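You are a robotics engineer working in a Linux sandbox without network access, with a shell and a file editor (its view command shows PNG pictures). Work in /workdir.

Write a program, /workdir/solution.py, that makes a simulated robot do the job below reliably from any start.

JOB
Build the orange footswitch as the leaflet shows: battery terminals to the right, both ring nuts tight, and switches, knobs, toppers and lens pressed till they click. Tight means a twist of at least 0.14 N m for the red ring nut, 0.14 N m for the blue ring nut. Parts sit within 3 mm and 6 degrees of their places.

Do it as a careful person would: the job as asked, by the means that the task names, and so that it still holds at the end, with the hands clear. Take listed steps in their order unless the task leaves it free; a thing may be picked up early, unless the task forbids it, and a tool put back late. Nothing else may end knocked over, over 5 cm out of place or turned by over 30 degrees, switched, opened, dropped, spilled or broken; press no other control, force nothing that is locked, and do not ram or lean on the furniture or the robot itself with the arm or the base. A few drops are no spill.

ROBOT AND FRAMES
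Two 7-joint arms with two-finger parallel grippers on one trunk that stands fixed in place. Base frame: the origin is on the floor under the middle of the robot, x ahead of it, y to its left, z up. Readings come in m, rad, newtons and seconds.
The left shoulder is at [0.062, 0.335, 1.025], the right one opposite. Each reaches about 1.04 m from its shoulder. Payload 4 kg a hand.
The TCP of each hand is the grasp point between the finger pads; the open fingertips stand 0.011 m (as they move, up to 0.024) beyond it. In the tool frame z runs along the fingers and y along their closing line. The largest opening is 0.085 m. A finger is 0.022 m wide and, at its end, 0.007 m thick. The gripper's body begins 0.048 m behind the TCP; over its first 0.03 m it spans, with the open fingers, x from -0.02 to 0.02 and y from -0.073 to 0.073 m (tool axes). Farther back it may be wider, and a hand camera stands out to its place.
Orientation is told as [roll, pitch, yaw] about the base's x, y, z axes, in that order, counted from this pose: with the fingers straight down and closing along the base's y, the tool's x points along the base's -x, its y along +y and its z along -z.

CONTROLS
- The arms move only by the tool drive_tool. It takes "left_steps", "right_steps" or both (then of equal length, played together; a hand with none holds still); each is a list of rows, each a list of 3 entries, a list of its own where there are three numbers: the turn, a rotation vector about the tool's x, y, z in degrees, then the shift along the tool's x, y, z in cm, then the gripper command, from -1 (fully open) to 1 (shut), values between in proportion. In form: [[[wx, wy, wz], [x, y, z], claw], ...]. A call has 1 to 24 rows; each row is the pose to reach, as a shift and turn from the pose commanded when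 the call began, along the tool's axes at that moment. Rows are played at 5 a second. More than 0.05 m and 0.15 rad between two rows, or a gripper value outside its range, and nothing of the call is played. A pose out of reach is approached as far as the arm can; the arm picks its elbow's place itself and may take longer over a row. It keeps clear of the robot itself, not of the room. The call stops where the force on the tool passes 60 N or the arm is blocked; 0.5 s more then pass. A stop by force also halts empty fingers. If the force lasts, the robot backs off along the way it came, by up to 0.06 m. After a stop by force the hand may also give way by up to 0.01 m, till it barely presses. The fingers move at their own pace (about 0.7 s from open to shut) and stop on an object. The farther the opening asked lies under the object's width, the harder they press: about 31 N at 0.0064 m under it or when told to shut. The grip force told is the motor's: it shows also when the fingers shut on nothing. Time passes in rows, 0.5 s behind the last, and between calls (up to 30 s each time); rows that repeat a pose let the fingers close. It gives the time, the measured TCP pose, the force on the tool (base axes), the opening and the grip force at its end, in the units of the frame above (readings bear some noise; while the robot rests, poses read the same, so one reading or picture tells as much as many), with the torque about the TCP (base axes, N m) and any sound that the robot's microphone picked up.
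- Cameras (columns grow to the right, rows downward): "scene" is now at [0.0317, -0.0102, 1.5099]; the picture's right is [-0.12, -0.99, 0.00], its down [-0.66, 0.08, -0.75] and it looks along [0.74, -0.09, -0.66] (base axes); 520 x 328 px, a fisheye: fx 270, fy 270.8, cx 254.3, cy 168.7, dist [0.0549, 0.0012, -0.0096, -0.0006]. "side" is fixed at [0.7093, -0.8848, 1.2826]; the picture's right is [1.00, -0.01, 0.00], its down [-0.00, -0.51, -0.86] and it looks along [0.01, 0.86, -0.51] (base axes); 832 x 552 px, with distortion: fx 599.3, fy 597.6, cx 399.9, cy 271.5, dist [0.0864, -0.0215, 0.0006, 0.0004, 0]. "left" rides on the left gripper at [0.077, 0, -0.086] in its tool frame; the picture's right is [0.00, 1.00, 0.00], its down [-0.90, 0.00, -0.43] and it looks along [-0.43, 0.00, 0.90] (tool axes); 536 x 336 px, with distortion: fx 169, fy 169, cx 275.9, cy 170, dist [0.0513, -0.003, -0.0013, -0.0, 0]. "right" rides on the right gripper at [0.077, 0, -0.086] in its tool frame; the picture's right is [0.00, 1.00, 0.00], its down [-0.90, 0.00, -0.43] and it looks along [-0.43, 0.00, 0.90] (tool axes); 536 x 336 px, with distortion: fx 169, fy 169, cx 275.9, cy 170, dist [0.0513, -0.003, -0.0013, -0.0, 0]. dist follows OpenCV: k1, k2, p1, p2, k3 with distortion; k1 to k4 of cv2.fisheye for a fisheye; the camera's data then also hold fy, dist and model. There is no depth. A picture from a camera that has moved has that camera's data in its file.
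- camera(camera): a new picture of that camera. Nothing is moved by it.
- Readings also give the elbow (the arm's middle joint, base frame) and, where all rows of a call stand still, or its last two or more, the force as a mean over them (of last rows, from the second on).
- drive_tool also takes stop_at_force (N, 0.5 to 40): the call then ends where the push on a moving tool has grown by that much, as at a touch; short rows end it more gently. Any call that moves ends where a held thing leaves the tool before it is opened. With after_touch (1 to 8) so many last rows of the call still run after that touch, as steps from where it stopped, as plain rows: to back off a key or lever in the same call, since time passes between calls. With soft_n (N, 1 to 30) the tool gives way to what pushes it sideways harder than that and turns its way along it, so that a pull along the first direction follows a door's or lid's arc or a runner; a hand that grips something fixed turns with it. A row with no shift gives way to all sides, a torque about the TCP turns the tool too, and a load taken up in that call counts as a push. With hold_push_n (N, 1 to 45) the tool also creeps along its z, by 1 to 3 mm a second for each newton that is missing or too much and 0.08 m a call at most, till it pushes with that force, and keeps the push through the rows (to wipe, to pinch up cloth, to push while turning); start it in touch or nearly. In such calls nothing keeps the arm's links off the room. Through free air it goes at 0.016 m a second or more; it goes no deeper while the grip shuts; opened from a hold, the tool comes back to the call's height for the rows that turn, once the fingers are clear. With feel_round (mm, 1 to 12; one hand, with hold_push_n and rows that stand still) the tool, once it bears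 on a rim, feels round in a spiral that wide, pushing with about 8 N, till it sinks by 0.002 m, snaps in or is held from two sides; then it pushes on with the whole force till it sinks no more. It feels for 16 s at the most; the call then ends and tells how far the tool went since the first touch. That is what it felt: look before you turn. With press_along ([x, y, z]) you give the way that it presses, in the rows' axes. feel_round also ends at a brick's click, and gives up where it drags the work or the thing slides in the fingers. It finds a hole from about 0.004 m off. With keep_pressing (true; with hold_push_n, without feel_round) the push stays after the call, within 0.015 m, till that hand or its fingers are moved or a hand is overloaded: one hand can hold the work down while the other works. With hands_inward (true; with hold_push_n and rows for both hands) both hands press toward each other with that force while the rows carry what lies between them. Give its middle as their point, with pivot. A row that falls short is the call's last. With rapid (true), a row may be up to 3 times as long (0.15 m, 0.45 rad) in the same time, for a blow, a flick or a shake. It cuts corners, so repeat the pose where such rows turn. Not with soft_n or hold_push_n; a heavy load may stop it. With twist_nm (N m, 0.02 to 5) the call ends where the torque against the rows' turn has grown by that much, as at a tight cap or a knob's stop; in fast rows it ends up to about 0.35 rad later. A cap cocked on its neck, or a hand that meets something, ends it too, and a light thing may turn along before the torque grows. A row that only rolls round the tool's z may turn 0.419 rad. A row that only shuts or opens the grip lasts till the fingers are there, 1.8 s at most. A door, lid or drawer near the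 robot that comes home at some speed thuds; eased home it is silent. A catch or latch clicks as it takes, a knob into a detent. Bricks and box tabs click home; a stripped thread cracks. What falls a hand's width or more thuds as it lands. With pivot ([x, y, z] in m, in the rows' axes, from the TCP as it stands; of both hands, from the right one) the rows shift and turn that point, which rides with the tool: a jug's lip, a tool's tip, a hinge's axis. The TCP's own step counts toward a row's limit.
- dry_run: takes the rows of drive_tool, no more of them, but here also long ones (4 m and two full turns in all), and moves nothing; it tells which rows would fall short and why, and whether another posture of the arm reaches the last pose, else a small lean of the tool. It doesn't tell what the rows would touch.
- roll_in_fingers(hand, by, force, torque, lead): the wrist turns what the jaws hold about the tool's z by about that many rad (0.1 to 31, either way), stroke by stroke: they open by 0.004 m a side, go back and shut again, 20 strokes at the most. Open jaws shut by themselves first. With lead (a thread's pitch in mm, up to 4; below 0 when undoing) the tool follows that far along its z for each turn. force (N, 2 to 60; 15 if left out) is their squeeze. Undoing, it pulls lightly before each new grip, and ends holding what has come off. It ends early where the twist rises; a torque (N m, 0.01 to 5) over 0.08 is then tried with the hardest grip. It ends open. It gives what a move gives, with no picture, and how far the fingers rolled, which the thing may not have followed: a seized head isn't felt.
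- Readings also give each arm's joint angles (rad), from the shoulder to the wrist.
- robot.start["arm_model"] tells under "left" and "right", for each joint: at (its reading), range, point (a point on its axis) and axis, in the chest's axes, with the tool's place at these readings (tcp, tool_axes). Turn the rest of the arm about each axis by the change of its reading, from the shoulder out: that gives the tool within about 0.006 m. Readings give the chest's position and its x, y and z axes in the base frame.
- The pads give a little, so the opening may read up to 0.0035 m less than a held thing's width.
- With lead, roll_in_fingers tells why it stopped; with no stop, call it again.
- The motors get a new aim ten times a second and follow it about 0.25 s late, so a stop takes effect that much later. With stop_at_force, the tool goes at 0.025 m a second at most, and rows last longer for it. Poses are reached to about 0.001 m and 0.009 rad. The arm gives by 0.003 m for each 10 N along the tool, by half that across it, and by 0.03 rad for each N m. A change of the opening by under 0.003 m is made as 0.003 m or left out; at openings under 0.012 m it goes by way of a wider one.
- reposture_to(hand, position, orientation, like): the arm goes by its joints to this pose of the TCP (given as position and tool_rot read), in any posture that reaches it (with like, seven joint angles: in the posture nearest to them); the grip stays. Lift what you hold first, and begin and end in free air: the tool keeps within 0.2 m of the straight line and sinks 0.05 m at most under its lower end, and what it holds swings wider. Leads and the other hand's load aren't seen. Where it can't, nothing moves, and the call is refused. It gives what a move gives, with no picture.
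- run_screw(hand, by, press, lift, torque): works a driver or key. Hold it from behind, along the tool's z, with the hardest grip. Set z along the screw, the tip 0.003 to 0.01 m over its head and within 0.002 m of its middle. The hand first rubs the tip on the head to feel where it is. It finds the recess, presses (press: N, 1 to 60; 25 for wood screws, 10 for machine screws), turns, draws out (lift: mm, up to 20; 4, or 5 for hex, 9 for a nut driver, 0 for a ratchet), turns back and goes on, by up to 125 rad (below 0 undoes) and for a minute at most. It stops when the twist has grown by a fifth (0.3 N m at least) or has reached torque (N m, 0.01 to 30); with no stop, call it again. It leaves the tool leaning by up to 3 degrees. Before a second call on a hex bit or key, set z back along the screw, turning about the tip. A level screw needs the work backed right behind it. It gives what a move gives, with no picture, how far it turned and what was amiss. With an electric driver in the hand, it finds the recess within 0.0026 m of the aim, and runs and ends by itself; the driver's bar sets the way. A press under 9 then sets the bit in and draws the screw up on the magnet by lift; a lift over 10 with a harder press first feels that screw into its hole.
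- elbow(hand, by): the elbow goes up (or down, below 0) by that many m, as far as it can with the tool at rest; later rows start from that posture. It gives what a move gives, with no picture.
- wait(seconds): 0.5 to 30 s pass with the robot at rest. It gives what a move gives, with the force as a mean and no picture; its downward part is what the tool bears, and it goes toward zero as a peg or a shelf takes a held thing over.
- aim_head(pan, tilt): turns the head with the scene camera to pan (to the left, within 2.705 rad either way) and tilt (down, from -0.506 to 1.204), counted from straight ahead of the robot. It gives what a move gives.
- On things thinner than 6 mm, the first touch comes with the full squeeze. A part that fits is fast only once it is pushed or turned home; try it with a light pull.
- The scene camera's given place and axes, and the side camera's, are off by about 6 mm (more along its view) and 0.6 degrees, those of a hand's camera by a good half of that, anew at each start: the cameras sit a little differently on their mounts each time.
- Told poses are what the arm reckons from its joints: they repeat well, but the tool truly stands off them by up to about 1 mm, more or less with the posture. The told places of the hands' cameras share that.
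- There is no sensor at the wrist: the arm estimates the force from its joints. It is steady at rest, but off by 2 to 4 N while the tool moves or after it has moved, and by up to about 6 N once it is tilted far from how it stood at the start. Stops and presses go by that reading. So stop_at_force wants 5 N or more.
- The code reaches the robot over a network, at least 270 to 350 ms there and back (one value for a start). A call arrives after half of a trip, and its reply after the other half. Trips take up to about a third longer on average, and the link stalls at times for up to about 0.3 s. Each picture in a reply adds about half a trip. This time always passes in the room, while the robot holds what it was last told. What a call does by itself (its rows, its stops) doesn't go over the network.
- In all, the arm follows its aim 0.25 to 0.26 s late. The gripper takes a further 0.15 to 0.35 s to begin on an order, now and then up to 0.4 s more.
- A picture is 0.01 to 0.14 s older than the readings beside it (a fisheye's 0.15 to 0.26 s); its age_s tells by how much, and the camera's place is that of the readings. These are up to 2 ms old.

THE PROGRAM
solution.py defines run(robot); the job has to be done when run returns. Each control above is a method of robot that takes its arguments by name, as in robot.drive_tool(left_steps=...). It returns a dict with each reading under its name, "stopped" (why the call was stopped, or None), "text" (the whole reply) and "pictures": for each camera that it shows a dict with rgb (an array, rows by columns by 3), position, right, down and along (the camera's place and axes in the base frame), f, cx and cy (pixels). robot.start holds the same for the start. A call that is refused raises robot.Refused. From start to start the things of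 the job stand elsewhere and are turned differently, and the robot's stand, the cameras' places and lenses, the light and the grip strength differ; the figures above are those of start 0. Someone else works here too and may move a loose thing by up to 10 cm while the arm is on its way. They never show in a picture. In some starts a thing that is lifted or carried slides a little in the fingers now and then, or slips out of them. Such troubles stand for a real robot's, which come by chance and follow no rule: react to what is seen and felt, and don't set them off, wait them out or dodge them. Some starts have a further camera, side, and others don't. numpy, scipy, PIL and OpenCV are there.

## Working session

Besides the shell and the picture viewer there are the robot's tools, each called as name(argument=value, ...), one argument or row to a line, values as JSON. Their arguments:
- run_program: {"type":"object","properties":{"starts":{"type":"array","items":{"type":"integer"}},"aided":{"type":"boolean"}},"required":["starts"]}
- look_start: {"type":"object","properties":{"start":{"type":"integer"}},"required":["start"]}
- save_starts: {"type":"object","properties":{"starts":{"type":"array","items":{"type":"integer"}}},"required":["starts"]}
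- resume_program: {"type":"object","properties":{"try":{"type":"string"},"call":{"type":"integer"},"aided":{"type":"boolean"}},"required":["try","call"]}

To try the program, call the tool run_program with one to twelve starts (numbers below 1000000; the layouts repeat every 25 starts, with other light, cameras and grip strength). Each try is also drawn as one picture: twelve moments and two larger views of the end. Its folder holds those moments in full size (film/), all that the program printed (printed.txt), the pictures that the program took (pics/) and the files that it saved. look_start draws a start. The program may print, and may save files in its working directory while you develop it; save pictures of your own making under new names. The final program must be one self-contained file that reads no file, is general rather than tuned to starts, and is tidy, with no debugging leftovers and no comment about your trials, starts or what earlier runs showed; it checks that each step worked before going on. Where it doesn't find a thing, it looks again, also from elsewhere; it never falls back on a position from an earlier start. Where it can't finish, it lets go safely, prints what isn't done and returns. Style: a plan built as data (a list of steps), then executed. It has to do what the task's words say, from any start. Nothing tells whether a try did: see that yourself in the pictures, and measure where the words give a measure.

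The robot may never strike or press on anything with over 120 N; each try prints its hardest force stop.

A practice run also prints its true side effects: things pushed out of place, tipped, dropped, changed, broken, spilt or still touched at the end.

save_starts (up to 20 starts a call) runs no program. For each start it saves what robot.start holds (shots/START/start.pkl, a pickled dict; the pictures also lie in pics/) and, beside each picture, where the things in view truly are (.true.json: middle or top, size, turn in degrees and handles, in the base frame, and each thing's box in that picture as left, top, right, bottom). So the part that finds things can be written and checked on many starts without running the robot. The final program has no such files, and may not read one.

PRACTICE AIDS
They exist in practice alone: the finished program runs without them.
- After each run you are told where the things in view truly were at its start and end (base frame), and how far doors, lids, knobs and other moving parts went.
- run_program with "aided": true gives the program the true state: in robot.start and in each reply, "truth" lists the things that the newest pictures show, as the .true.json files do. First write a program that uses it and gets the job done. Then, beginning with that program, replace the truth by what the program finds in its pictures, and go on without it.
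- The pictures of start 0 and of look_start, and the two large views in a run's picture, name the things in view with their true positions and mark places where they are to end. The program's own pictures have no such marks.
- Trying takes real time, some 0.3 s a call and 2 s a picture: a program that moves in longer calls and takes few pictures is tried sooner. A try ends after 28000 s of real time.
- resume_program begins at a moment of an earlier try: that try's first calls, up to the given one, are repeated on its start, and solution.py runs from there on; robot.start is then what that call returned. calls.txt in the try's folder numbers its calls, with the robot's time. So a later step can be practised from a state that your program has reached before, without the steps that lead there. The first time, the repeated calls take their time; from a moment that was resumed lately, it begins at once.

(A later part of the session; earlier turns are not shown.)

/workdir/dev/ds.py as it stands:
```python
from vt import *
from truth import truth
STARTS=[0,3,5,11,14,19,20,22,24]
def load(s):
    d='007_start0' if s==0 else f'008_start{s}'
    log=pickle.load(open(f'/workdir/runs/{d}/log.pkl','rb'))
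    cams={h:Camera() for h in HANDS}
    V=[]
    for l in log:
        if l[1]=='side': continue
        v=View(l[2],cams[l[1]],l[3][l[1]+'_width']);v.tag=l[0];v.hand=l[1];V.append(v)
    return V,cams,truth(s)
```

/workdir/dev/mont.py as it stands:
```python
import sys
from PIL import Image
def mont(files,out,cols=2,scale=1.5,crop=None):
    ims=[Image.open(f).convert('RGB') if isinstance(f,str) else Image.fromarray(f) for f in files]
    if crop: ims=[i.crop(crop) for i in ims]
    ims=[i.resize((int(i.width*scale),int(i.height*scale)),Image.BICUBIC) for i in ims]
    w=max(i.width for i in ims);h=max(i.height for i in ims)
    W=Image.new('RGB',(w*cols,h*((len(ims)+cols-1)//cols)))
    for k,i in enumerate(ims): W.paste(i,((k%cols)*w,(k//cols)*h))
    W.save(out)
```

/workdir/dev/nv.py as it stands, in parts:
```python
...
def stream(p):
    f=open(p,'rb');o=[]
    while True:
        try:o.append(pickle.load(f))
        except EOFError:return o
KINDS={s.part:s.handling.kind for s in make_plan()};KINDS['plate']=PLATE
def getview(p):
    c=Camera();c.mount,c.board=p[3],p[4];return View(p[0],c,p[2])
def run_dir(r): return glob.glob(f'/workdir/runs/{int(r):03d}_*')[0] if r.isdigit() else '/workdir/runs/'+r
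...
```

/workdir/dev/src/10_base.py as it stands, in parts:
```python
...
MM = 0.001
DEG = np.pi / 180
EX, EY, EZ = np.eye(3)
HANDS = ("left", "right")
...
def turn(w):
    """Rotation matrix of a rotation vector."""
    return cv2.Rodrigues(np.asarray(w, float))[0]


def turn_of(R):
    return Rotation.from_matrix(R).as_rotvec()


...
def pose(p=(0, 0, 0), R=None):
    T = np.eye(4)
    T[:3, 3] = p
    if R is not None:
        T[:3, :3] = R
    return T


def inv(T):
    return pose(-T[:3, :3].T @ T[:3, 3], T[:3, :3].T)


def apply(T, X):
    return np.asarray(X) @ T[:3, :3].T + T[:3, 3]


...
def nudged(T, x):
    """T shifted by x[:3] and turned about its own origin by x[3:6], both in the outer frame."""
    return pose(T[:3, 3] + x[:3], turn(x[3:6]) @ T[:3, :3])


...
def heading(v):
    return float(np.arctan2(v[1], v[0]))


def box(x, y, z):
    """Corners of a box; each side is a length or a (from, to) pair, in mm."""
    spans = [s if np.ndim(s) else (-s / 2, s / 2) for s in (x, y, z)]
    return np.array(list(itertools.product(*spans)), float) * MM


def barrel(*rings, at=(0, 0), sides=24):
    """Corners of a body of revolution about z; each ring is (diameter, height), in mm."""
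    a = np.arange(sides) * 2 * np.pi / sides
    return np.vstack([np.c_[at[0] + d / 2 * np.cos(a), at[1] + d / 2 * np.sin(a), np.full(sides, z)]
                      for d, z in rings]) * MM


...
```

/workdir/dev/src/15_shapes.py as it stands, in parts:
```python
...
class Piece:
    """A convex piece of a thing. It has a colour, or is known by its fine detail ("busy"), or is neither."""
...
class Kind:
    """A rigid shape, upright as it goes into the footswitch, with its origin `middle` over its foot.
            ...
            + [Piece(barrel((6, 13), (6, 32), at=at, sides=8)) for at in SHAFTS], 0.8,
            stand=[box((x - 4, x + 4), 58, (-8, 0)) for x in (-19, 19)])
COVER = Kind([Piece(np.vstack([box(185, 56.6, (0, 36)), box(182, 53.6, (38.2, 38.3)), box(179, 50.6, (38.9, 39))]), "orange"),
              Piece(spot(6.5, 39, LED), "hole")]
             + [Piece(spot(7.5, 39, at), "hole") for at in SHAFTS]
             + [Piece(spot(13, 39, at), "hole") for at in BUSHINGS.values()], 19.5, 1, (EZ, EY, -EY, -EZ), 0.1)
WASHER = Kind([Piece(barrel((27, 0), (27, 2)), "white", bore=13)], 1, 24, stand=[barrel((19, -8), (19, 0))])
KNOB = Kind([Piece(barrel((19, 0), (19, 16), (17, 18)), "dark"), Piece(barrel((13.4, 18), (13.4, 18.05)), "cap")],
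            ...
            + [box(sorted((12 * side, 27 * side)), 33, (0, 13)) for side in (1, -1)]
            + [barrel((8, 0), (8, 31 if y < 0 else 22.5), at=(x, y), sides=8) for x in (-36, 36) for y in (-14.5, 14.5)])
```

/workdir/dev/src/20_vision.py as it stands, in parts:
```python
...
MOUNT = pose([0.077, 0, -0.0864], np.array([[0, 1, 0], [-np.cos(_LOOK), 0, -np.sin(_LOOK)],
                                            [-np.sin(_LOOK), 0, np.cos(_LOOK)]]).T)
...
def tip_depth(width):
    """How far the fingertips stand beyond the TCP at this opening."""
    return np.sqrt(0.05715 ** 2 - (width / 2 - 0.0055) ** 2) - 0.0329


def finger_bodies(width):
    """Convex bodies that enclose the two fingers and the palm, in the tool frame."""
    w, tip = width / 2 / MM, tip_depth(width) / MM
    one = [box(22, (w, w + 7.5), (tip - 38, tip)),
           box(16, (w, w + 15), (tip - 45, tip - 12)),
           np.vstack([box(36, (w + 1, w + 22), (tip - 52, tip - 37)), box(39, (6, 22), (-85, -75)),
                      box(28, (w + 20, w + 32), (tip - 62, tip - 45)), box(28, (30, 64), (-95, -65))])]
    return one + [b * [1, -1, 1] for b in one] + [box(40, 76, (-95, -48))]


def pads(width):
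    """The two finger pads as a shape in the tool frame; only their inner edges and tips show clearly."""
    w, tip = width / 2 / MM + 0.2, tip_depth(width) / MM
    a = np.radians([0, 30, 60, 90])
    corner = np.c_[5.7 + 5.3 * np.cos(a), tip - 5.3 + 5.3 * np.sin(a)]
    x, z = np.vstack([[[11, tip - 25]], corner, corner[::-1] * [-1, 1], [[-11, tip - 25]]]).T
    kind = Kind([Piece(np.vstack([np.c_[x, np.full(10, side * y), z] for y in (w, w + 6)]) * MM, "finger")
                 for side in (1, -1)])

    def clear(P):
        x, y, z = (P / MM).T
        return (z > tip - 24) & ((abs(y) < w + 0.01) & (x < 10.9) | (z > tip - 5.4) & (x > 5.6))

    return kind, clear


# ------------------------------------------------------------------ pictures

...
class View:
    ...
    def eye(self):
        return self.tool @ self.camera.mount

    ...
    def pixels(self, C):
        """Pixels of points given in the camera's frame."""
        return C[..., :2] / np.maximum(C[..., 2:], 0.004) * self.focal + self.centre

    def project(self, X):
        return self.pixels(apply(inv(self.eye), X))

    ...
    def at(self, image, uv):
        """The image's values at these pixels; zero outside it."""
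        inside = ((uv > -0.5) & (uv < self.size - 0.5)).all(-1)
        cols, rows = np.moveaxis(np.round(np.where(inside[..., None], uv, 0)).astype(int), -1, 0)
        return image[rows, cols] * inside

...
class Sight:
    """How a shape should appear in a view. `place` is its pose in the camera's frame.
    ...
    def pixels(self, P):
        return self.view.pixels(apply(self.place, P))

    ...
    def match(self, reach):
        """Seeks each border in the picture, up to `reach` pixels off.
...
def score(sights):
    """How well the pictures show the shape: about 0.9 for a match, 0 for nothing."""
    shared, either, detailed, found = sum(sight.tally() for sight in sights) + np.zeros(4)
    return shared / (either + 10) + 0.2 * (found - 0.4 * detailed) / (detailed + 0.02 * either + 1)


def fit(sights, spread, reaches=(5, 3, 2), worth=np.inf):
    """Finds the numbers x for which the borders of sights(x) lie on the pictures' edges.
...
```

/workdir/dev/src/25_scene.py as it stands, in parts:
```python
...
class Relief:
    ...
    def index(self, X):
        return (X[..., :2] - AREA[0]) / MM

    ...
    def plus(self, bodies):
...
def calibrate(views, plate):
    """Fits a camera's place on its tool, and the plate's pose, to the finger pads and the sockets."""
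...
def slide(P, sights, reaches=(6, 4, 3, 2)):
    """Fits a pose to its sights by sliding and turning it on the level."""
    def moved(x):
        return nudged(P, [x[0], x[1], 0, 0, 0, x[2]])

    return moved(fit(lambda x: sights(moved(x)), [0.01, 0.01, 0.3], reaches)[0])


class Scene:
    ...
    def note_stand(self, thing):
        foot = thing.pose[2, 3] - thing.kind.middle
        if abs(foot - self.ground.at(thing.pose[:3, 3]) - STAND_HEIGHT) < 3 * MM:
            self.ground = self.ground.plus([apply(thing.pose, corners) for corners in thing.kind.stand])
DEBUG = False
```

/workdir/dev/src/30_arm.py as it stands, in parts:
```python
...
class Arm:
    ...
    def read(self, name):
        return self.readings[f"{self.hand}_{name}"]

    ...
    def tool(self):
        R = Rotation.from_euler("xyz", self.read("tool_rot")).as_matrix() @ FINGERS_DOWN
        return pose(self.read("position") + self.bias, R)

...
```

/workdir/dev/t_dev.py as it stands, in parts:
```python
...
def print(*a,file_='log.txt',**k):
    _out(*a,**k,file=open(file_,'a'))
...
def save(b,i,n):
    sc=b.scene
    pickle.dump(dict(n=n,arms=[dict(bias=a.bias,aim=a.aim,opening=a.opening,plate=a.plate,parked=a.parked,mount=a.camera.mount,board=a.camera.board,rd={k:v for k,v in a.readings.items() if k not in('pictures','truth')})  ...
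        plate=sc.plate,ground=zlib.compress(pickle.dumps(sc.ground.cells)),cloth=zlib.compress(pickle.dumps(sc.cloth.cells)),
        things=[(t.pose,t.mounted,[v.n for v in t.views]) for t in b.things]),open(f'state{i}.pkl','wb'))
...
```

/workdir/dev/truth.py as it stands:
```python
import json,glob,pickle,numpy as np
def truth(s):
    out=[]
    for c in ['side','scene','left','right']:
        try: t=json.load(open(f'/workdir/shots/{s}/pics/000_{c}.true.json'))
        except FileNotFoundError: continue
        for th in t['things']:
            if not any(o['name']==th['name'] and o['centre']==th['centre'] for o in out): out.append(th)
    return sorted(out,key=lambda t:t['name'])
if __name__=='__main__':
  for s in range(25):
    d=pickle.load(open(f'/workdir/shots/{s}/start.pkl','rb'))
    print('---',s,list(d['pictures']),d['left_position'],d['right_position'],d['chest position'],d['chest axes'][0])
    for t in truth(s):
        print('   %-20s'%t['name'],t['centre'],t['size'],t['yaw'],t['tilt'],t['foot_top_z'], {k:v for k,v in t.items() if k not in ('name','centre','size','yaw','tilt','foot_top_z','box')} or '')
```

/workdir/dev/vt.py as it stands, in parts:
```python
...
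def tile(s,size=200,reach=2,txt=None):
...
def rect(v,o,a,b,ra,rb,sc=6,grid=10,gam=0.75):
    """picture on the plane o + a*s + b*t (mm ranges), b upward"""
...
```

```bash
cd /workdir/dev; grep -E "^23[5-9] |^24[0-1] " ../runs/015_start5/replies.txt | cut -c1-200; cat > tune3.py <<'E'
from nv import *
from truth import truth
def views(r,a=0,b=999): 
    P=stream(run_dir(r)+'/views.pkl');o=[]
    for n,p in list(enumerate(P))[a:b]:
        v=getview(p);v.n=(r,n);v.hand=p[1];o.append(v)
    return o
def scaled(kind,sx,sy,sz):
    k=Kind([Piece((p.corners+kind.middle*EZ)*([1+sx,1+sy,1+sz] if p.colour!='hole' else [1,1,1+sz]),p.colour,p.bore) for p in kind.pieces],kind.middle/MM,kind.spins);return k
def resid(S):
    o=[]
    for s in S:
        f,n=s.match(3);r=((f[:,3:5]-s.pixels(f[:,:3]))*f[:,5:]).sum(1)*s.place[2,3]/s.view.focal[0]/MM
        o.append(np.c_[f[:,:3]/MM,r])
    return np.vstack(o)
if __name__=='__main__':
  V=views('14')+views('15')
  T=truth(5)
  for name,part in [('orange cover','cover'),('circuit card','card'),('nylon washer','washer'),('red ring nut','red ring nut'),('blue ring nut','blue ring nut'),('fluted knob','knob'),('red switch topper','red topper'),('blue switch topper','blue topper'),('yellow lens','lens')]:
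    k=KINDS[part]
    for t in [t for t in T if t['name']==name]:
        P0=pose([*t['centre'][:2],t['foot_top_z'][0]+.0004+k.middle],turn(t['yaw']*DEG*EZ));c=P0[:3,3]
        vs=[v for v in V if np.linalg.norm(v.eye[:3,3]-c)<0.19 and v.at(v.free,v.project(c)) and score([Sight(v,k,inv(v.eye)@slide(P0,lambda P:[Sight(v,k,inv(v.eye)@P,v.free)]),v.free)])>.55]
        vs=[v for v in vs if v.hand==vs[-1].hand]
        S=lambda P:[Sight(v,k,inv(v.eye)@P,v.free) for v in vs]
        x,sh=fit(lambda x:S(nudged(P0,np.r_[x[:3],0,0,x[3]])),[.005]*3+[.1])
        P=slide(P0,S);R=resid(S(P));z=R[:,2]+k.middle/MM;top=z>z.max()*.6
        print(part,len(vs),'free dz',(x[:3]/MM).round(1),'slid',((P-P0)[:3,3]/MM).round(1),'outward mm top',np.median(R[top,3]).round(2),'low',np.median(R[~top,3]).round(2) if (~top).any() else '')
        if part=='cover':
            for nm,m in (('long top',(abs(R[:,1])>24)&(abs(R[:,0])<88)&top),('long low',(abs(R[:,1])>24)&(abs(R[:,0])<88)&~top),('end top',(abs(R[:,0])>88)&top),('end low',(abs(R[:,0])>88)&~top),('holes',(abs(R[:,1])<20)&(abs(R[:,0])<80))): print('   ',nm,m.sum(),np.percentile(R[m,3],[25,50,75]).round(2) if m.any() else '')
E
python3 tune3.py
```

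```text
235  right_steps=9 |t 526.9 [0.7848, -0.2889, 0.8096] [0.0, -0.126, -1.311] [0.8, 0.0, 0.7] [0.2, 0.18, -0.04] 0.0447 0.1
237  right_steps=3 |t 529.0 [0.7842, -0.2891, 0.7975] [0.0, -0.126, -1.311] [0.1, -0.1, 2.1] [-0.04, 0.12, 0.06] 0.0387 0.0
238  right_steps=3 stop_at_force=10 |t 530.4 [0.7845, -0.2889, 0.784] [-0.002, -0.126, -1.311] [-0.2, -0.7, -0.3] [0.05, -0.1, -0.02] 0.0387 0.1
239  right_steps=1 |t 531.9 [0.7849, -0.2897, 0.7846] [-0.002, -0.121, -1.311] [0.2, -1.1, 1.0] [0.0, 0.21, -0.11] 0.0307 26.4
240  right_steps=1 |t 533.5 [0.7849, -0.2896, 0.7844] [-0.002, -0.121, -1.309] [0.4, -1.0, -0.2] [0.06, 0.13, -0.05] 0.0408 0.0
241  right_steps=1 |t 534.6 [0.7844, -0.2896, 0.8226] [-0.002, -0.119, -1.311] [-0.7, 0.8, -2.4] [-0.17, 0.07, 0.08] 0.0408 0.0
cover 4 free dz [ 1.  -0.8  0.3] slid [ 1.1 -0.8  0. ] outward mm top 0.42 low 
    long top 584 [-0.21  0.21  1.35]
    long low 0 
    end top 146 [-0.1   0.19  1.57]
    end low 0 
    holes 386 [-0.12  0.65  1.37]
card 4 free dz [ 0.3 -0.3  1. ] slid [ 0.2 -0.1  0. ] outward mm top -0.33 low -0.17
washer 10 free dz [-1.  -2.   1.7] slid [-1.3 -2.6  0. ] outward mm top 0.41 low -0.43
washer 3 free dz [-1.3 -1.6  1.5] slid [-1.5 -1.1  0. ] outward mm top 0.2 low -0.13
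red ring nut 8 free dz [-0.9 -2.   1.4] slid [-1.3 -2.4  0. ] outward mm top 0.3 low 0.02
blue ring nut 10 free dz [-0.9 -1.7  1.4] slid [-1.3 -2.2  0. ] outward mm top 0.36 low -0.68
knob 9 free dz [-1.1 -1.9  1.3] slid [-1.1 -2.1  0. ] outward mm top 0.14 low -0.18
knob 10 free dz [-1.1 -1.7  1.4] slid [-1.6 -2.   0. ] outward mm top 0.09 low -0.09
knob 17 free dz [-1.1 -1.6  1.2] slid [-1.4 -1.7  0. ] outward mm top 0.12 low -0.06
red topper 3 free dz [-0.5 -1.3  1.1] slid [-0.7 -1.2  0. ] outward mm top 0.48 low 0.42
blue topper 5 free dz [-0.9 -1.1  0.7] slid [-1.1 -1.3  0. ] outward mm top 0.23 low 0.46
lens 9 free dz [-1.  -1.6  1. ] slid [-1.4 -1.7  0. ] outward mm top 0.25 low -0.24
```

```bash
cd /workdir/dev; cat > tune4.py <<'E'
from nv import *
from ds import load,STARTS
import vt
src=open('src/20_vision.py').read();f=src[src.index('def pads('):src.index('# ------------------------------------------------------------------ pictures')]
D=[load(s) for s in STARTS if s!=22]
for dw,dt in((.2,0),(0,0),(-.2,0),(.2,1),(0,.5)):
    exec(f.replace('+ 0.2,',f'+ {dw},').replace('tip_depth(width) / MM',f'tip_depth(width) / MM + {dt}'),vt.__dict__)
    o=[]
    for V,cams,T in D:
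        py=[t for t in T if t['name']=='circuit card'][0]['centre'][1]-.21
        for h in HANDS:
            vs=[v for v in V if v.hand==h and v.tag in('plate','survey')]
            m,P,sh=calibrate(vs,pose([.696,py,.757],turn(-np.pi/2*EZ)));o.append([*((P[:3,3]-[.696,py,.757])/MM),*((m-MOUNT)[:3,3]/MM),*(turn_of(m[:3,:3]@MOUNT[:3,:3].T)/DEG),sh])
    o=np.array(o);print(dw,dt,o.mean(0),o.std(0))
E
python3 tune4.py; python3 - <<'E'
from nv import *
P=stream(run_dir('15')+'/views.pkl');ims=[]
for n,p in enumerate(P):
    v=getview(p);c=np.array([.785,-.3715,.761])
    if np.linalg.norm(v.eye[:3,3]-c)<.17 and v.at(v.free,v.project(c)) and n>14:
        u=v.project(c).astype(int)
        if (u>30).all() and (u<v.size-30).all(): ims.append(cv2.resize((np.clip(v.rgb[u[1]-30:u[1]+30,u[0]-30:u[0]+30],0,1)*255).astype(np.uint8),(240,240),interpolation=cv2.INTER_CUBIC))
Image.fromarray(np.hstack(ims[:5])).save('a.png')
E
```

```text
0.2 0 [-0.43 -0.1   1.18  0.69 -0.71 -1.24 -0.16 -0.   -0.07  0.77] [0.48 0.69 0.41 2.69 1.86 3.84 0.25 0.24 0.22 0.05]
0 0 [-0.48 -0.09  0.92 -0.   -0.7  -1.02 -0.15  0.21 -0.07  0.77] [0.49 0.69 0.42 2.66 1.81 3.84 0.23 0.25 0.22 0.06]
-0.2 0 [-0.53 -0.1   0.69 -0.71 -0.71 -0.81 -0.16  0.43 -0.07  0.77] [0.5  0.68 0.42 2.62 1.78 3.83 0.22 0.25 0.23 0.06]
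0.2 1 [-0.43 -0.1   0.19  0.69 -0.71 -0.24 -0.16 -0.   -0.07  0.77] [0.48 0.69 0.42 2.69 1.86 3.84 0.25 0.24 0.22 0.06]
0 0.5 [-0.48 -0.09  0.43 -0.   -0.7  -0.52 -0.16  0.21 -0.07  0.77] [0.49 0.69 0.42 2.66 1.8  3.84 0.23 0.25 0.22 0.06]
```

View /workdir/dev/a.png

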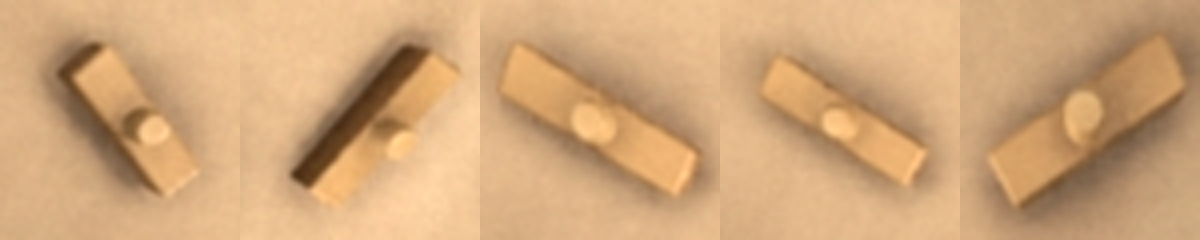

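```bash
cd /workdir/dev; python3 - <<'E'
from nv import *
P=stream(run_dir('15')+'/views.pkl');ims=[]
for c,rr in((np.array([.785,-.3715,.7665]),25),(np.array([.785,-.2922,.7665]),25)):
  L=[]
  for n,p in enumerate(P):
    if n<14: continue
    v=getview(p);d=v.eye[:3,3]-c
    if v.at(v.free,v.project(c+np.array([[.02,.02,0],[-.02,.02,0],[.02,-.02,0],[-.02,-.02,0]]))).all() and d[2]<.17: L.append((np.hypot(*d[:2]),v))
  ims+=[rect(v,c,(0,-1,0),(1,0,0),(-rr,rr),(-rr,rr),sc=6,grid=5) for _,v in sorted(L,key=lambda a:a[0])[:2]]
P=stream(run_dir('14')+'/views.pkl');c=np.array([.6812,.109,.7665]);L=[]
for n,p in enumerate(P):
    if n<27: continue
    v=getview(p);d=v.eye[:3,3]-c
    if v.at(v.free,v.project(c+np.array([[.03,.02,0],[-.03,.02,0],[.03,-.02,0],[-.03,-.02,0]]))).all(): L.append((np.linalg.norm(d),v))
b=[rect(v,c,(0,-1,0),(1,0,0),(-50,50),(-40,40),sc=6,grid=10) for _,v in sorted(L,key=lambda a:a[0])[:2]]
Image.fromarray(np.vstack([np.hstack(ims),np.hstack((b*2)[:2])])).save('a.png')
E
```

```text
(no output)
```

View /workdir/dev/a.png

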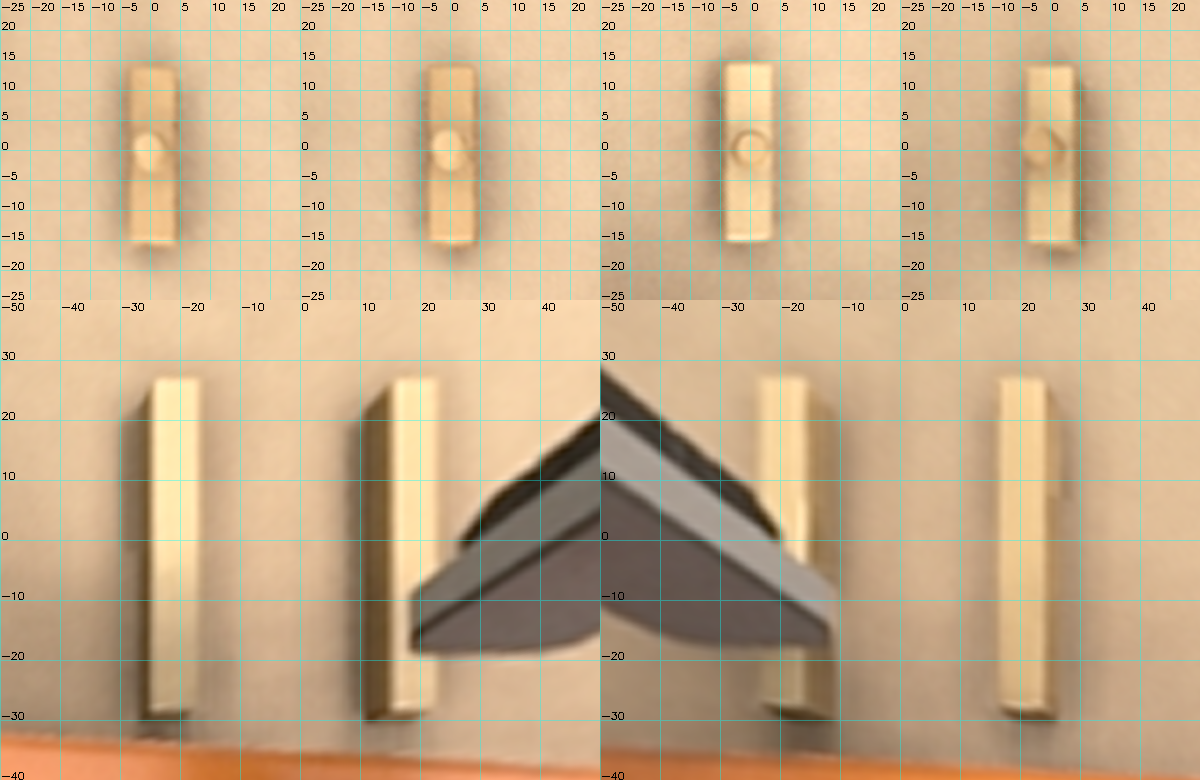

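```bash
cd /workdir/dev; python3 - <<'E'
p='src/20_vision.py';s=open(p).read()
s=s.replace("w, tip = width / 2 / MM + 0.2, tip_depth(width) / MM\n    a = np.radians","w, tip = width / 2 / MM + 0.1, tip_depth(width) / MM + 0.9\n    a = np.radians")
open(p,'w').write(s)
p='src/15_shapes.py';s=open(p).read()
s=s.replace("stand=[barrel((19, -8), (19, 0))])","stand=[box(8, 32, (-8, 0))])").replace("58, (-8, 0)) for x in (-19, 19)]","57, (-8, 0)) for x in (-20, 20)]")
s=s.replace('''WASHER = Kind(''','''LID = Kind(COVER.pieces[:1])
WASHER = Kind(''')
s=s.replace("(8, 31 if y < 0 else 22.5)","(8, 31 if y < 0 else 24)")
open(p,'w').write(s)
p='src/25_scene.py';s=open(p).read()
s=s.replace('''            self.ground = self.ground.plus([apply(thing.pose, corners) for corners in thing.kind.stand])''','''            place = pose(thing.pose[:3, 3], self.plate[:3, :3])
            self.ground = self.ground.plus([apply(place, corners) for corners in thing.kind.stand])''')
open(p,'w').write(s)
E
cat > q.py <<'E'
from nv import *
ims=[]
for r in('14','15'):
  d=run_dir(r);P=stream(d+'/views.pkl')
  for tag,n,name,T,free in stream(d+'/notes.pkl'):
    if tag!='plate' or name!='cover': continue
    v=getview(P[n]);free=np.unpackbits(free)[:v.free.size].reshape(v.free.shape)>0
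    P0=pose([.6953,-.1018,.7585+.0035+.0195],turn(-90*DEG*EZ));o=[]
    for clear in(None,lambda P:P[:,2]>0.01):
        S=lambda P:[Sight(v,LID,inv(v.eye)@P,free,clear)]
        x,sh=fit(lambda x:S(nudged(P0,[x[0],x[1],0,0,0,x[2]])),[MM,MM,.01],(4,3,2),12)
        o+=[np.round([x[0]/MM,x[1]/MM,x[2]/DEG,sh],1)]
    print(r,n,*o,round(heading(v.tool[:3,0])/DEG+180))
    ims.append(tile(S(nudged(P0,[x[0],x[1],0,0,0,x[2]]))[0],300))
Image.fromarray(np.vstack([np.hstack(ims[i:i+4]) for i in(0,4,8)])).save('a.png')
E
python3 q.py
```

```text
14 38 [-0.2 -0.2  0.   0.8] [-0.  -0.6  0.   0.7] 120
15 20 [-0.3 -0.3  0.1  0.9] [-0.1 -0.3  0.1  0.8] 150
15 25 [-0.1 -0.5 -0.1  0.9] [-0.  -0.2 -0.1  1. ] 240
15 26 [ 0.3 -0.3 -0.1  0.8] [ 0.1 -0.8 -0.2  0.8] 197
15 34 [-0.3  0.1 -0.1  0.9] [-0.3 -0.1 -0.2  1. ] 135
15 35 [ 0.3 -0.2  0.1  0.9] [ 0.2 -0.2  0.1  0.9] 197
15 42 [ 0.7 -0.4 -0.3  0.9] [ 0.7 -0.1 -0.4  1. ] 270
15 50 [ 0.9  0.  -0.1  0.9] [ 0.9  0.  -0.1  0.9] 285
15 55 [-0.4  0.4  0.   0.7] [0.5 0.9 0.1 0.9] 240
15 60 [ 0.5 -0.1 -0.2  0.8] [ 0.5 -0.1 -0.2  0.8] 165
15 65 [ 0.3 -0.1  0.   0.9] [ 0.5 -0.1  0.2  0.8] 225
15 70 [ 0.4 -0.1  0.1  0.8] [ 0.4 -0.2  0.1  0.8] 165
```

```bash
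cd /workdir/dev; ls -la . src; cat src/10_base.py src/15_shapes.py
```

```text
.:
total 5556
drwxr-xr-x 4 agent agent    4096 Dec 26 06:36 .
drwxr-xr-x 7 agent agent    4096 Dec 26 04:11 ..
-rw-r--r-- 1 agent agent     278 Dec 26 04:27 ML.pkl
-rw-r--r-- 1 agent agent     278 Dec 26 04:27 MR.pkl
-rw-r--r-- 1 agent agent 1239958 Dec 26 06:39 a.png
-rw-r--r-- 1 agent agent    5379 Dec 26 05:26 b.png
-rw-r--r-- 1 agent agent     270 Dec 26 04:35 build.py
-rw-r--r-- 1 agent agent    2144 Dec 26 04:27 cal1.py
-rw-r--r-- 1 agent agent    2484 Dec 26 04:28 cal2.py
-rw-r--r-- 1 agent agent     761 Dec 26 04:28 cal3.py
-rw-r--r-- 1 agent agent    1672 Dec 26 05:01 cal4.py
-rw-r--r-- 1 agent agent     968 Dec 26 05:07 dbg1.py
-rw-r--r-- 1 agent agent    1849 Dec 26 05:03 det1.py
-rw-r--r-- 1 agent agent     758 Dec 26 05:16 det2.py
-rw-r--r-- 1 agent agent     862 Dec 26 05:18 det3.py
-rw-r--r-- 1 agent agent     408 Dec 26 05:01 ds.py
-rw-r--r-- 1 agent agent    1285 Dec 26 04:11 geo.py
-rw-r--r-- 1 agent agent    1077 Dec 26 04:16 kin.py
-rw-r--r-- 1 agent agent     820 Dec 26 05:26 lf.py
-rw-r--r-- 1 agent agent    1479 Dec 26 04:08 lib0.py
-rw-r--r-- 1 agent agent    3611 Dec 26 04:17 lib1.py
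-rw-r--r-- 1 agent agent     670 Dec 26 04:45 look1.py
-rw-r--r-- 1 agent agent     263 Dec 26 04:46 look2.py
-rw-r--r-- 1 agent agent     658 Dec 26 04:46 look3.py
-rw-r--r-- 1 agent agent     619 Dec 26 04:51 look4.py
-rw-r--r-- 1 agent agent     783 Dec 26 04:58 look5.py
-rw-r--r-- 1 agent agent     847 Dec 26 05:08 look6.py
-rw-r--r-- 1 agent agent  283862 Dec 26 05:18 m0.png
-rw-r--r-- 1 agent agent 2234896 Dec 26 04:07 m1.png
-rw-r--r-- 1 agent agent 1685164 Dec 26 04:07 m2.png
-rwxr-xr-x 1 agent agent     457 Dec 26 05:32 mk.sh
-rw-r--r-- 1 agent agent     517 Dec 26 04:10 mont.py
-rw-r--r-- 1 agent agent    1599 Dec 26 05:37 nv.py
drwxr-xr-x 2 agent agent    4096 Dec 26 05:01 old
-rw-r--r-- 1 agent agent     586 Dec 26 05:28 p1.txt
-rw-r--r-- 1 agent agent     715 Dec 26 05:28 p2.txt
-rw-r--r-- 1 agent agent    2638 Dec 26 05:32 pl1.py
-rw-r--r-- 1 agent agent     600 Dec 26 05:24 pl2.py
-rw-r--r-- 1 agent agent     782 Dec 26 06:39 q.py
-rw-r--r-- 1 agent agent     984 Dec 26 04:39 side1.py
drwxr-xr-x 2 agent agent    4096 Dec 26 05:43 src
-rw-r--r-- 1 agent agent    6017 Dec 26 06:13 t_dev.py
-rw-r--r-- 1 agent agent    1976 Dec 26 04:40 t_survey.py
-rw-r--r-- 1 agent agent     854 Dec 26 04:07 truth.py
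-rw-r--r-- 1 agent agent   40099 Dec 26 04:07 truth.txt
-rw-r--r-- 1 agent agent    3722 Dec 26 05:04 tune1.py
-rw-r--r-- 1 agent agent     669 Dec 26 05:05 tune2.py
-rw-r--r-- 1 agent agent    2146 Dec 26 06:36 tune3.py
-rw-r--r-- 1 agent agent     851 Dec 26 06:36 tune4.py
-rw-r--r-- 1 agent agent    2051 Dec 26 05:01 vt.py
-rw-r--r-- 1 agent agent     260 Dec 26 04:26 x_r.pkl

src:
total 96
drwxr-xr-x 2 agent agent  4096 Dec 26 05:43 .
drwxr-xr-x 4 agent agent  4096 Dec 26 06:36 ..
-rw-r--r-- 1 agent agent  2814 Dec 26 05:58 10_base.py
-rw-r--r-- 1 agent agent  4970 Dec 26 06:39 15_shapes.py
-rw-r--r-- 1 agent agent 16229 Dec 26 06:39 20_vision.py
-rw-r--r-- 1 agent agent 14236 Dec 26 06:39 25_scene.py
-rw-r--r-- 1 agent agent  7859 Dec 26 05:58 30_arm.py
-rw-r--r-- 1 agent agent  9312 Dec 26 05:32 40_planner.py
-rw-r--r-- 1 agent agent  1449 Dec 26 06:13 50_plan.py
-rw-r--r-- 1 agent agent 19084 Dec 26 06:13 60_builder.py
import collections
import functools
import itertools
import re

import cv2
import numpy as np
from scipy.optimize import linear_sum_assignment, linprog
from scipy.spatial import ConvexHull
from scipy.spatial.transform import Rotation

# ------------------------------------------------------------------ geometry

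MM = 0.001
DEG = np.pi / 180
EX, EY, EZ = np.eye(3)
HANDS = ("left", "right")


def unit(v):
    return np.asarray(v, float) / (np.linalg.norm(v, axis=-1, keepdims=True) + 1e-12)


def turn(w):
    """Rotation matrix of a rotation vector."""
    return cv2.Rodrigues(np.asarray(w, float))[0]


def turn_of(R):
    return Rotation.from_matrix(R).as_rotvec()


def angle(a, b):
    return float(np.arccos(np.clip(unit(a) @ unit(b), -1, 1)))


def wrap(a, period=2 * np.pi):
    return (a + period / 2) % period - period / 2


def swing(a, b):
    """Rotation vector of the shortest turn from direction a to direction b."""
    axis = np.cross(a, b)
    if np.linalg.norm(axis) < 1e-9:
        axis = np.cross(a, EX if abs(unit(a)[0]) < 0.9 else EY)
    return unit(axis) * angle(a, b)


def pose(p=(0, 0, 0), R=None):
    T = np.eye(4)
    T[:3, 3] = p
    if R is not None:
        T[:3, :3] = R
    return T


def inv(T):
    return pose(-T[:3, :3].T @ T[:3, 3], T[:3, :3].T)


def apply(T, X):
    return np.asarray(X) @ T[:3, :3].T + T[:3, 3]


def shifted(T, d):
    return pose(T[:3, 3] + d, T[:3, :3])


def nudged(T, x):
    """T shifted by x[:3] and turned about its own origin by x[3:6], both in the outer frame."""
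    return pose(T[:3, 3] + x[:3], turn(x[3:6]) @ T[:3, :3])


def spun(a):
    return pose(R=turn(a * EZ))


def heading(v):
    return float(np.arctan2(v[1], v[0]))


def box(x, y, z):
    """Corners of a box; each side is a length or a (from, to) pair, in mm."""
    spans = [s if np.ndim(s) else (-s / 2, s / 2) for s in (x, y, z)]
    return np.array(list(itertools.product(*spans)), float) * MM


def barrel(*rings, at=(0, 0), sides=24):
    """Corners of a body of revolution about z; each ring is (diameter, height), in mm."""
    a = np.arange(sides) * 2 * np.pi / sides
    return np.vstack([np.c_[at[0] + d / 2 * np.cos(a), at[1] + d / 2 * np.sin(a), np.full(sides, z)]
                      for d, z in rings]) * MM


def skin(corners, spacing):
    """Points on the surface of a convex body, about `spacing` apart."""
    points = [corners]
    for a, b, c in corners[ConvexHull(corners).simplices]:
        n = int(np.ceil(np.linalg.norm([b - a, c - a, c - b], axis=1).max() / spacing * 1.5))
        u, v = np.array([(i, j) for i in range(n + 1) for j in range(n + 1 - i)]).T[..., None] / n
        points.append(a + u * (b - a) + v * (c - a))
    points = np.vstack(points)
    return points[np.unique(np.round(points / spacing), axis=0, return_index=True)[1]]


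# ------------------------------------------------------------------ the shapes of things (mm)

class Piece:
    """A convex piece of a thing. It has a colour, or is known by its fine detail ("busy"), or is neither."""

    def __init__(self, corners, colour=None, bore=0):
        self.corners, self.colour, self.bore = corners, colour, bore


class Kind:
    """A rigid shape, upright as it goes into the footswitch, with its origin `middle` over its foot.

    It looks the same after each of `spins` turns about its z. `rests` are the ways it can lie, each
    given by the direction in it that then points up. It counts as upright unless
    another rest scores better by `steady`. Some things are supplied on a `stand`.
    """

    def __init__(self, pieces, middle=0.0, spins=1, rests=(EZ,), steady=0.02, stand=()):
        self.middle, self.spins, self.steady = middle * MM, spins, steady
        self.rests = [unit(up) for up in rests]
        self.stand = [corners - self.middle * EZ for corners in stand]
        self.pieces = [Piece(p.corners - self.middle * EZ, p.colour, p.bore) for p in pieces]
        self.colour = pieces[0].colour
        self.corners = np.vstack([p.corners for p in self.pieces])
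        self.radius = np.linalg.norm(self.corners, axis=1).max()
        self.bores = [[barrel((p.bore, z / MM)) for z in (p.corners[:, 2].min(), p.corners[:, 2].max())]
                      if p.bore else [] for p in self.pieces]

    def skin(self):
        return np.vstack([skin(p.corners, max(2 * MM, self.radius / 25)) for p in self.pieces])

    def apart(self, P, Q):
        """The angle between two poses of the shape, leaving out the turns that make no difference."""
        M = P[:3, :3].T @ Q[:3, :3]
        spin = np.arctan2(M[1, 0] - M[0, 1], M[0, 0] + M[1, 1])
        return np.hypot(angle(M[:, 2], EZ), wrap(spin, 2 * np.pi / self.spins))

    def lowest(self, R):
        return (self.corners @ R[2]).min()


def leaning(degrees):
    return np.array([np.sin(degrees * DEG), 0, np.cos(degrees * DEG)])


def spot(diameter, z, at=(0, 0)):
    return barrel((diameter, z), (diameter, z + 0.05), at=at, sides=12)


def switch(colour):
    return Kind([Piece(box(20.5, 20.5, (0, 18.5)), colour), Piece(box(20.5, 20.5, (18.5, 20.5))),
                 Piece(barrel((11.5, 20.5), (11.5, 35), sides=12), "busy"),
                 Piece(barrel((9, 35), (9, 50), sides=12), "busy")], 10.25, 4, (EZ, EX))


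def nut(colour):
    return Kind([Piece(barrel((23.7, 0), (23.7, 8)), colour, bore=12)], 4, 24, (EZ, EX))


def topper(colour):
    return Kind([Piece(barrel((21.6, 8), (21.6, 10.5), (20, 11.5)), colour), Piece(barrel((20, 0), (20, 8)), colour),
                 Piece(spot(11, -0.05), "recess")], 6, 24, (EZ, -EZ, leaning(80)))


SHAFTS = [(-28, 8), (0, 8), (28, 8)]
BUSHINGS = {"red": (-68, 0), "blue": (68, 0)}
LED = (0, -14)

BATTERY = Kind([Piece(np.vstack([box((-24.3, 21.4), 26, (1, 15)), box((-23, 20.5), 23.5, (0, 16.4))]), "green"),
                Piece(box((9.3, 21.4), 25.6, (16.4, 16.45)), "cap"), Piece(box((21.4, 24.5), 19, (5, 12)))],
               8.5, 1, (EZ, -EZ, EY, -EY, EX))
CARD = Kind([Piece(box(86, 44, (0, 1.6)), "green"), Piece(barrel((5.5, 1.6), (5.5, 27), at=LED, sides=8))]
            + [Piece(barrel((16, 1.6), (16, 13), at=at, sides=12), "busy") for at in SHAFTS]
            + [Piece(barrel((6, 13), (6, 32), at=at, sides=8)) for at in SHAFTS], 0.8,
            stand=[box((x - 4, x + 4), 57, (-8, 0)) for x in (-20, 20)])
COVER = Kind([Piece(np.vstack([box(185, 56.6, (0, 36)), box(182, 53.6, (38.2, 38.3)), box(179, 50.6, (38.9, 39))]), "orange"),
              Piece(spot(6.5, 39, LED), "hole")]
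             + [Piece(spot(7.5, 39, at), "hole") for at in SHAFTS]
             + [Piece(spot(13, 39, at), "hole") for at in BUSHINGS.values()], 19.5, 1, (EZ, EY, -EY, -EZ), 0.1)
LID = Kind(COVER.pieces[:1])
WASHER = Kind([Piece(barrel((27, 0), (27, 2)), "white", bore=13)], 1, 24, stand=[box(8, 32, (-8, 0))])
KNOB = Kind([Piece(barrel((19, 0), (19, 16), (17, 18)), "dark"), Piece(barrel((13.4, 18), (13.4, 18.05)), "cap")],
            9, 24, (EZ, -EZ, EX))
LENS = Kind([Piece(barrel((11.8, 0), (12.6, 9), (11, 11), (7, 12.4), (2, 13)), "yellow")],
            6.3, 24, (EZ, EX, leaning(117)))
PLATE = Kind([Piece(box((x - 14, x + 14), 28, (4, 21)), colour) for colour, (x, _) in BUSHINGS.items()])

# Fixed things around the plate, in its frame: x to the right, y away from the robot, z over the board.
TABLE_DROP, STAND_HEIGHT = 12 * MM, 8 * MM
BOARD = box((-405, 400), (-148, 132), (-12, 0))
FIXTURES = ([box(206, 72, (0, 3))] + [piece.corners for piece in PLATE.pieces]
            + [box(sorted((76 * side, 115 * side)), 96, (0, 9)) for side in (1, -1)]
            + [box(sorted((12 * side, 27 * side)), 33, (0, 13)) for side in (1, -1)]
            + [barrel((8, 0), (8, 31 if y < 0 else 24), at=(x, y), sides=8) for x in (-36, 36) for y in (-14.5, 14.5)])
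```

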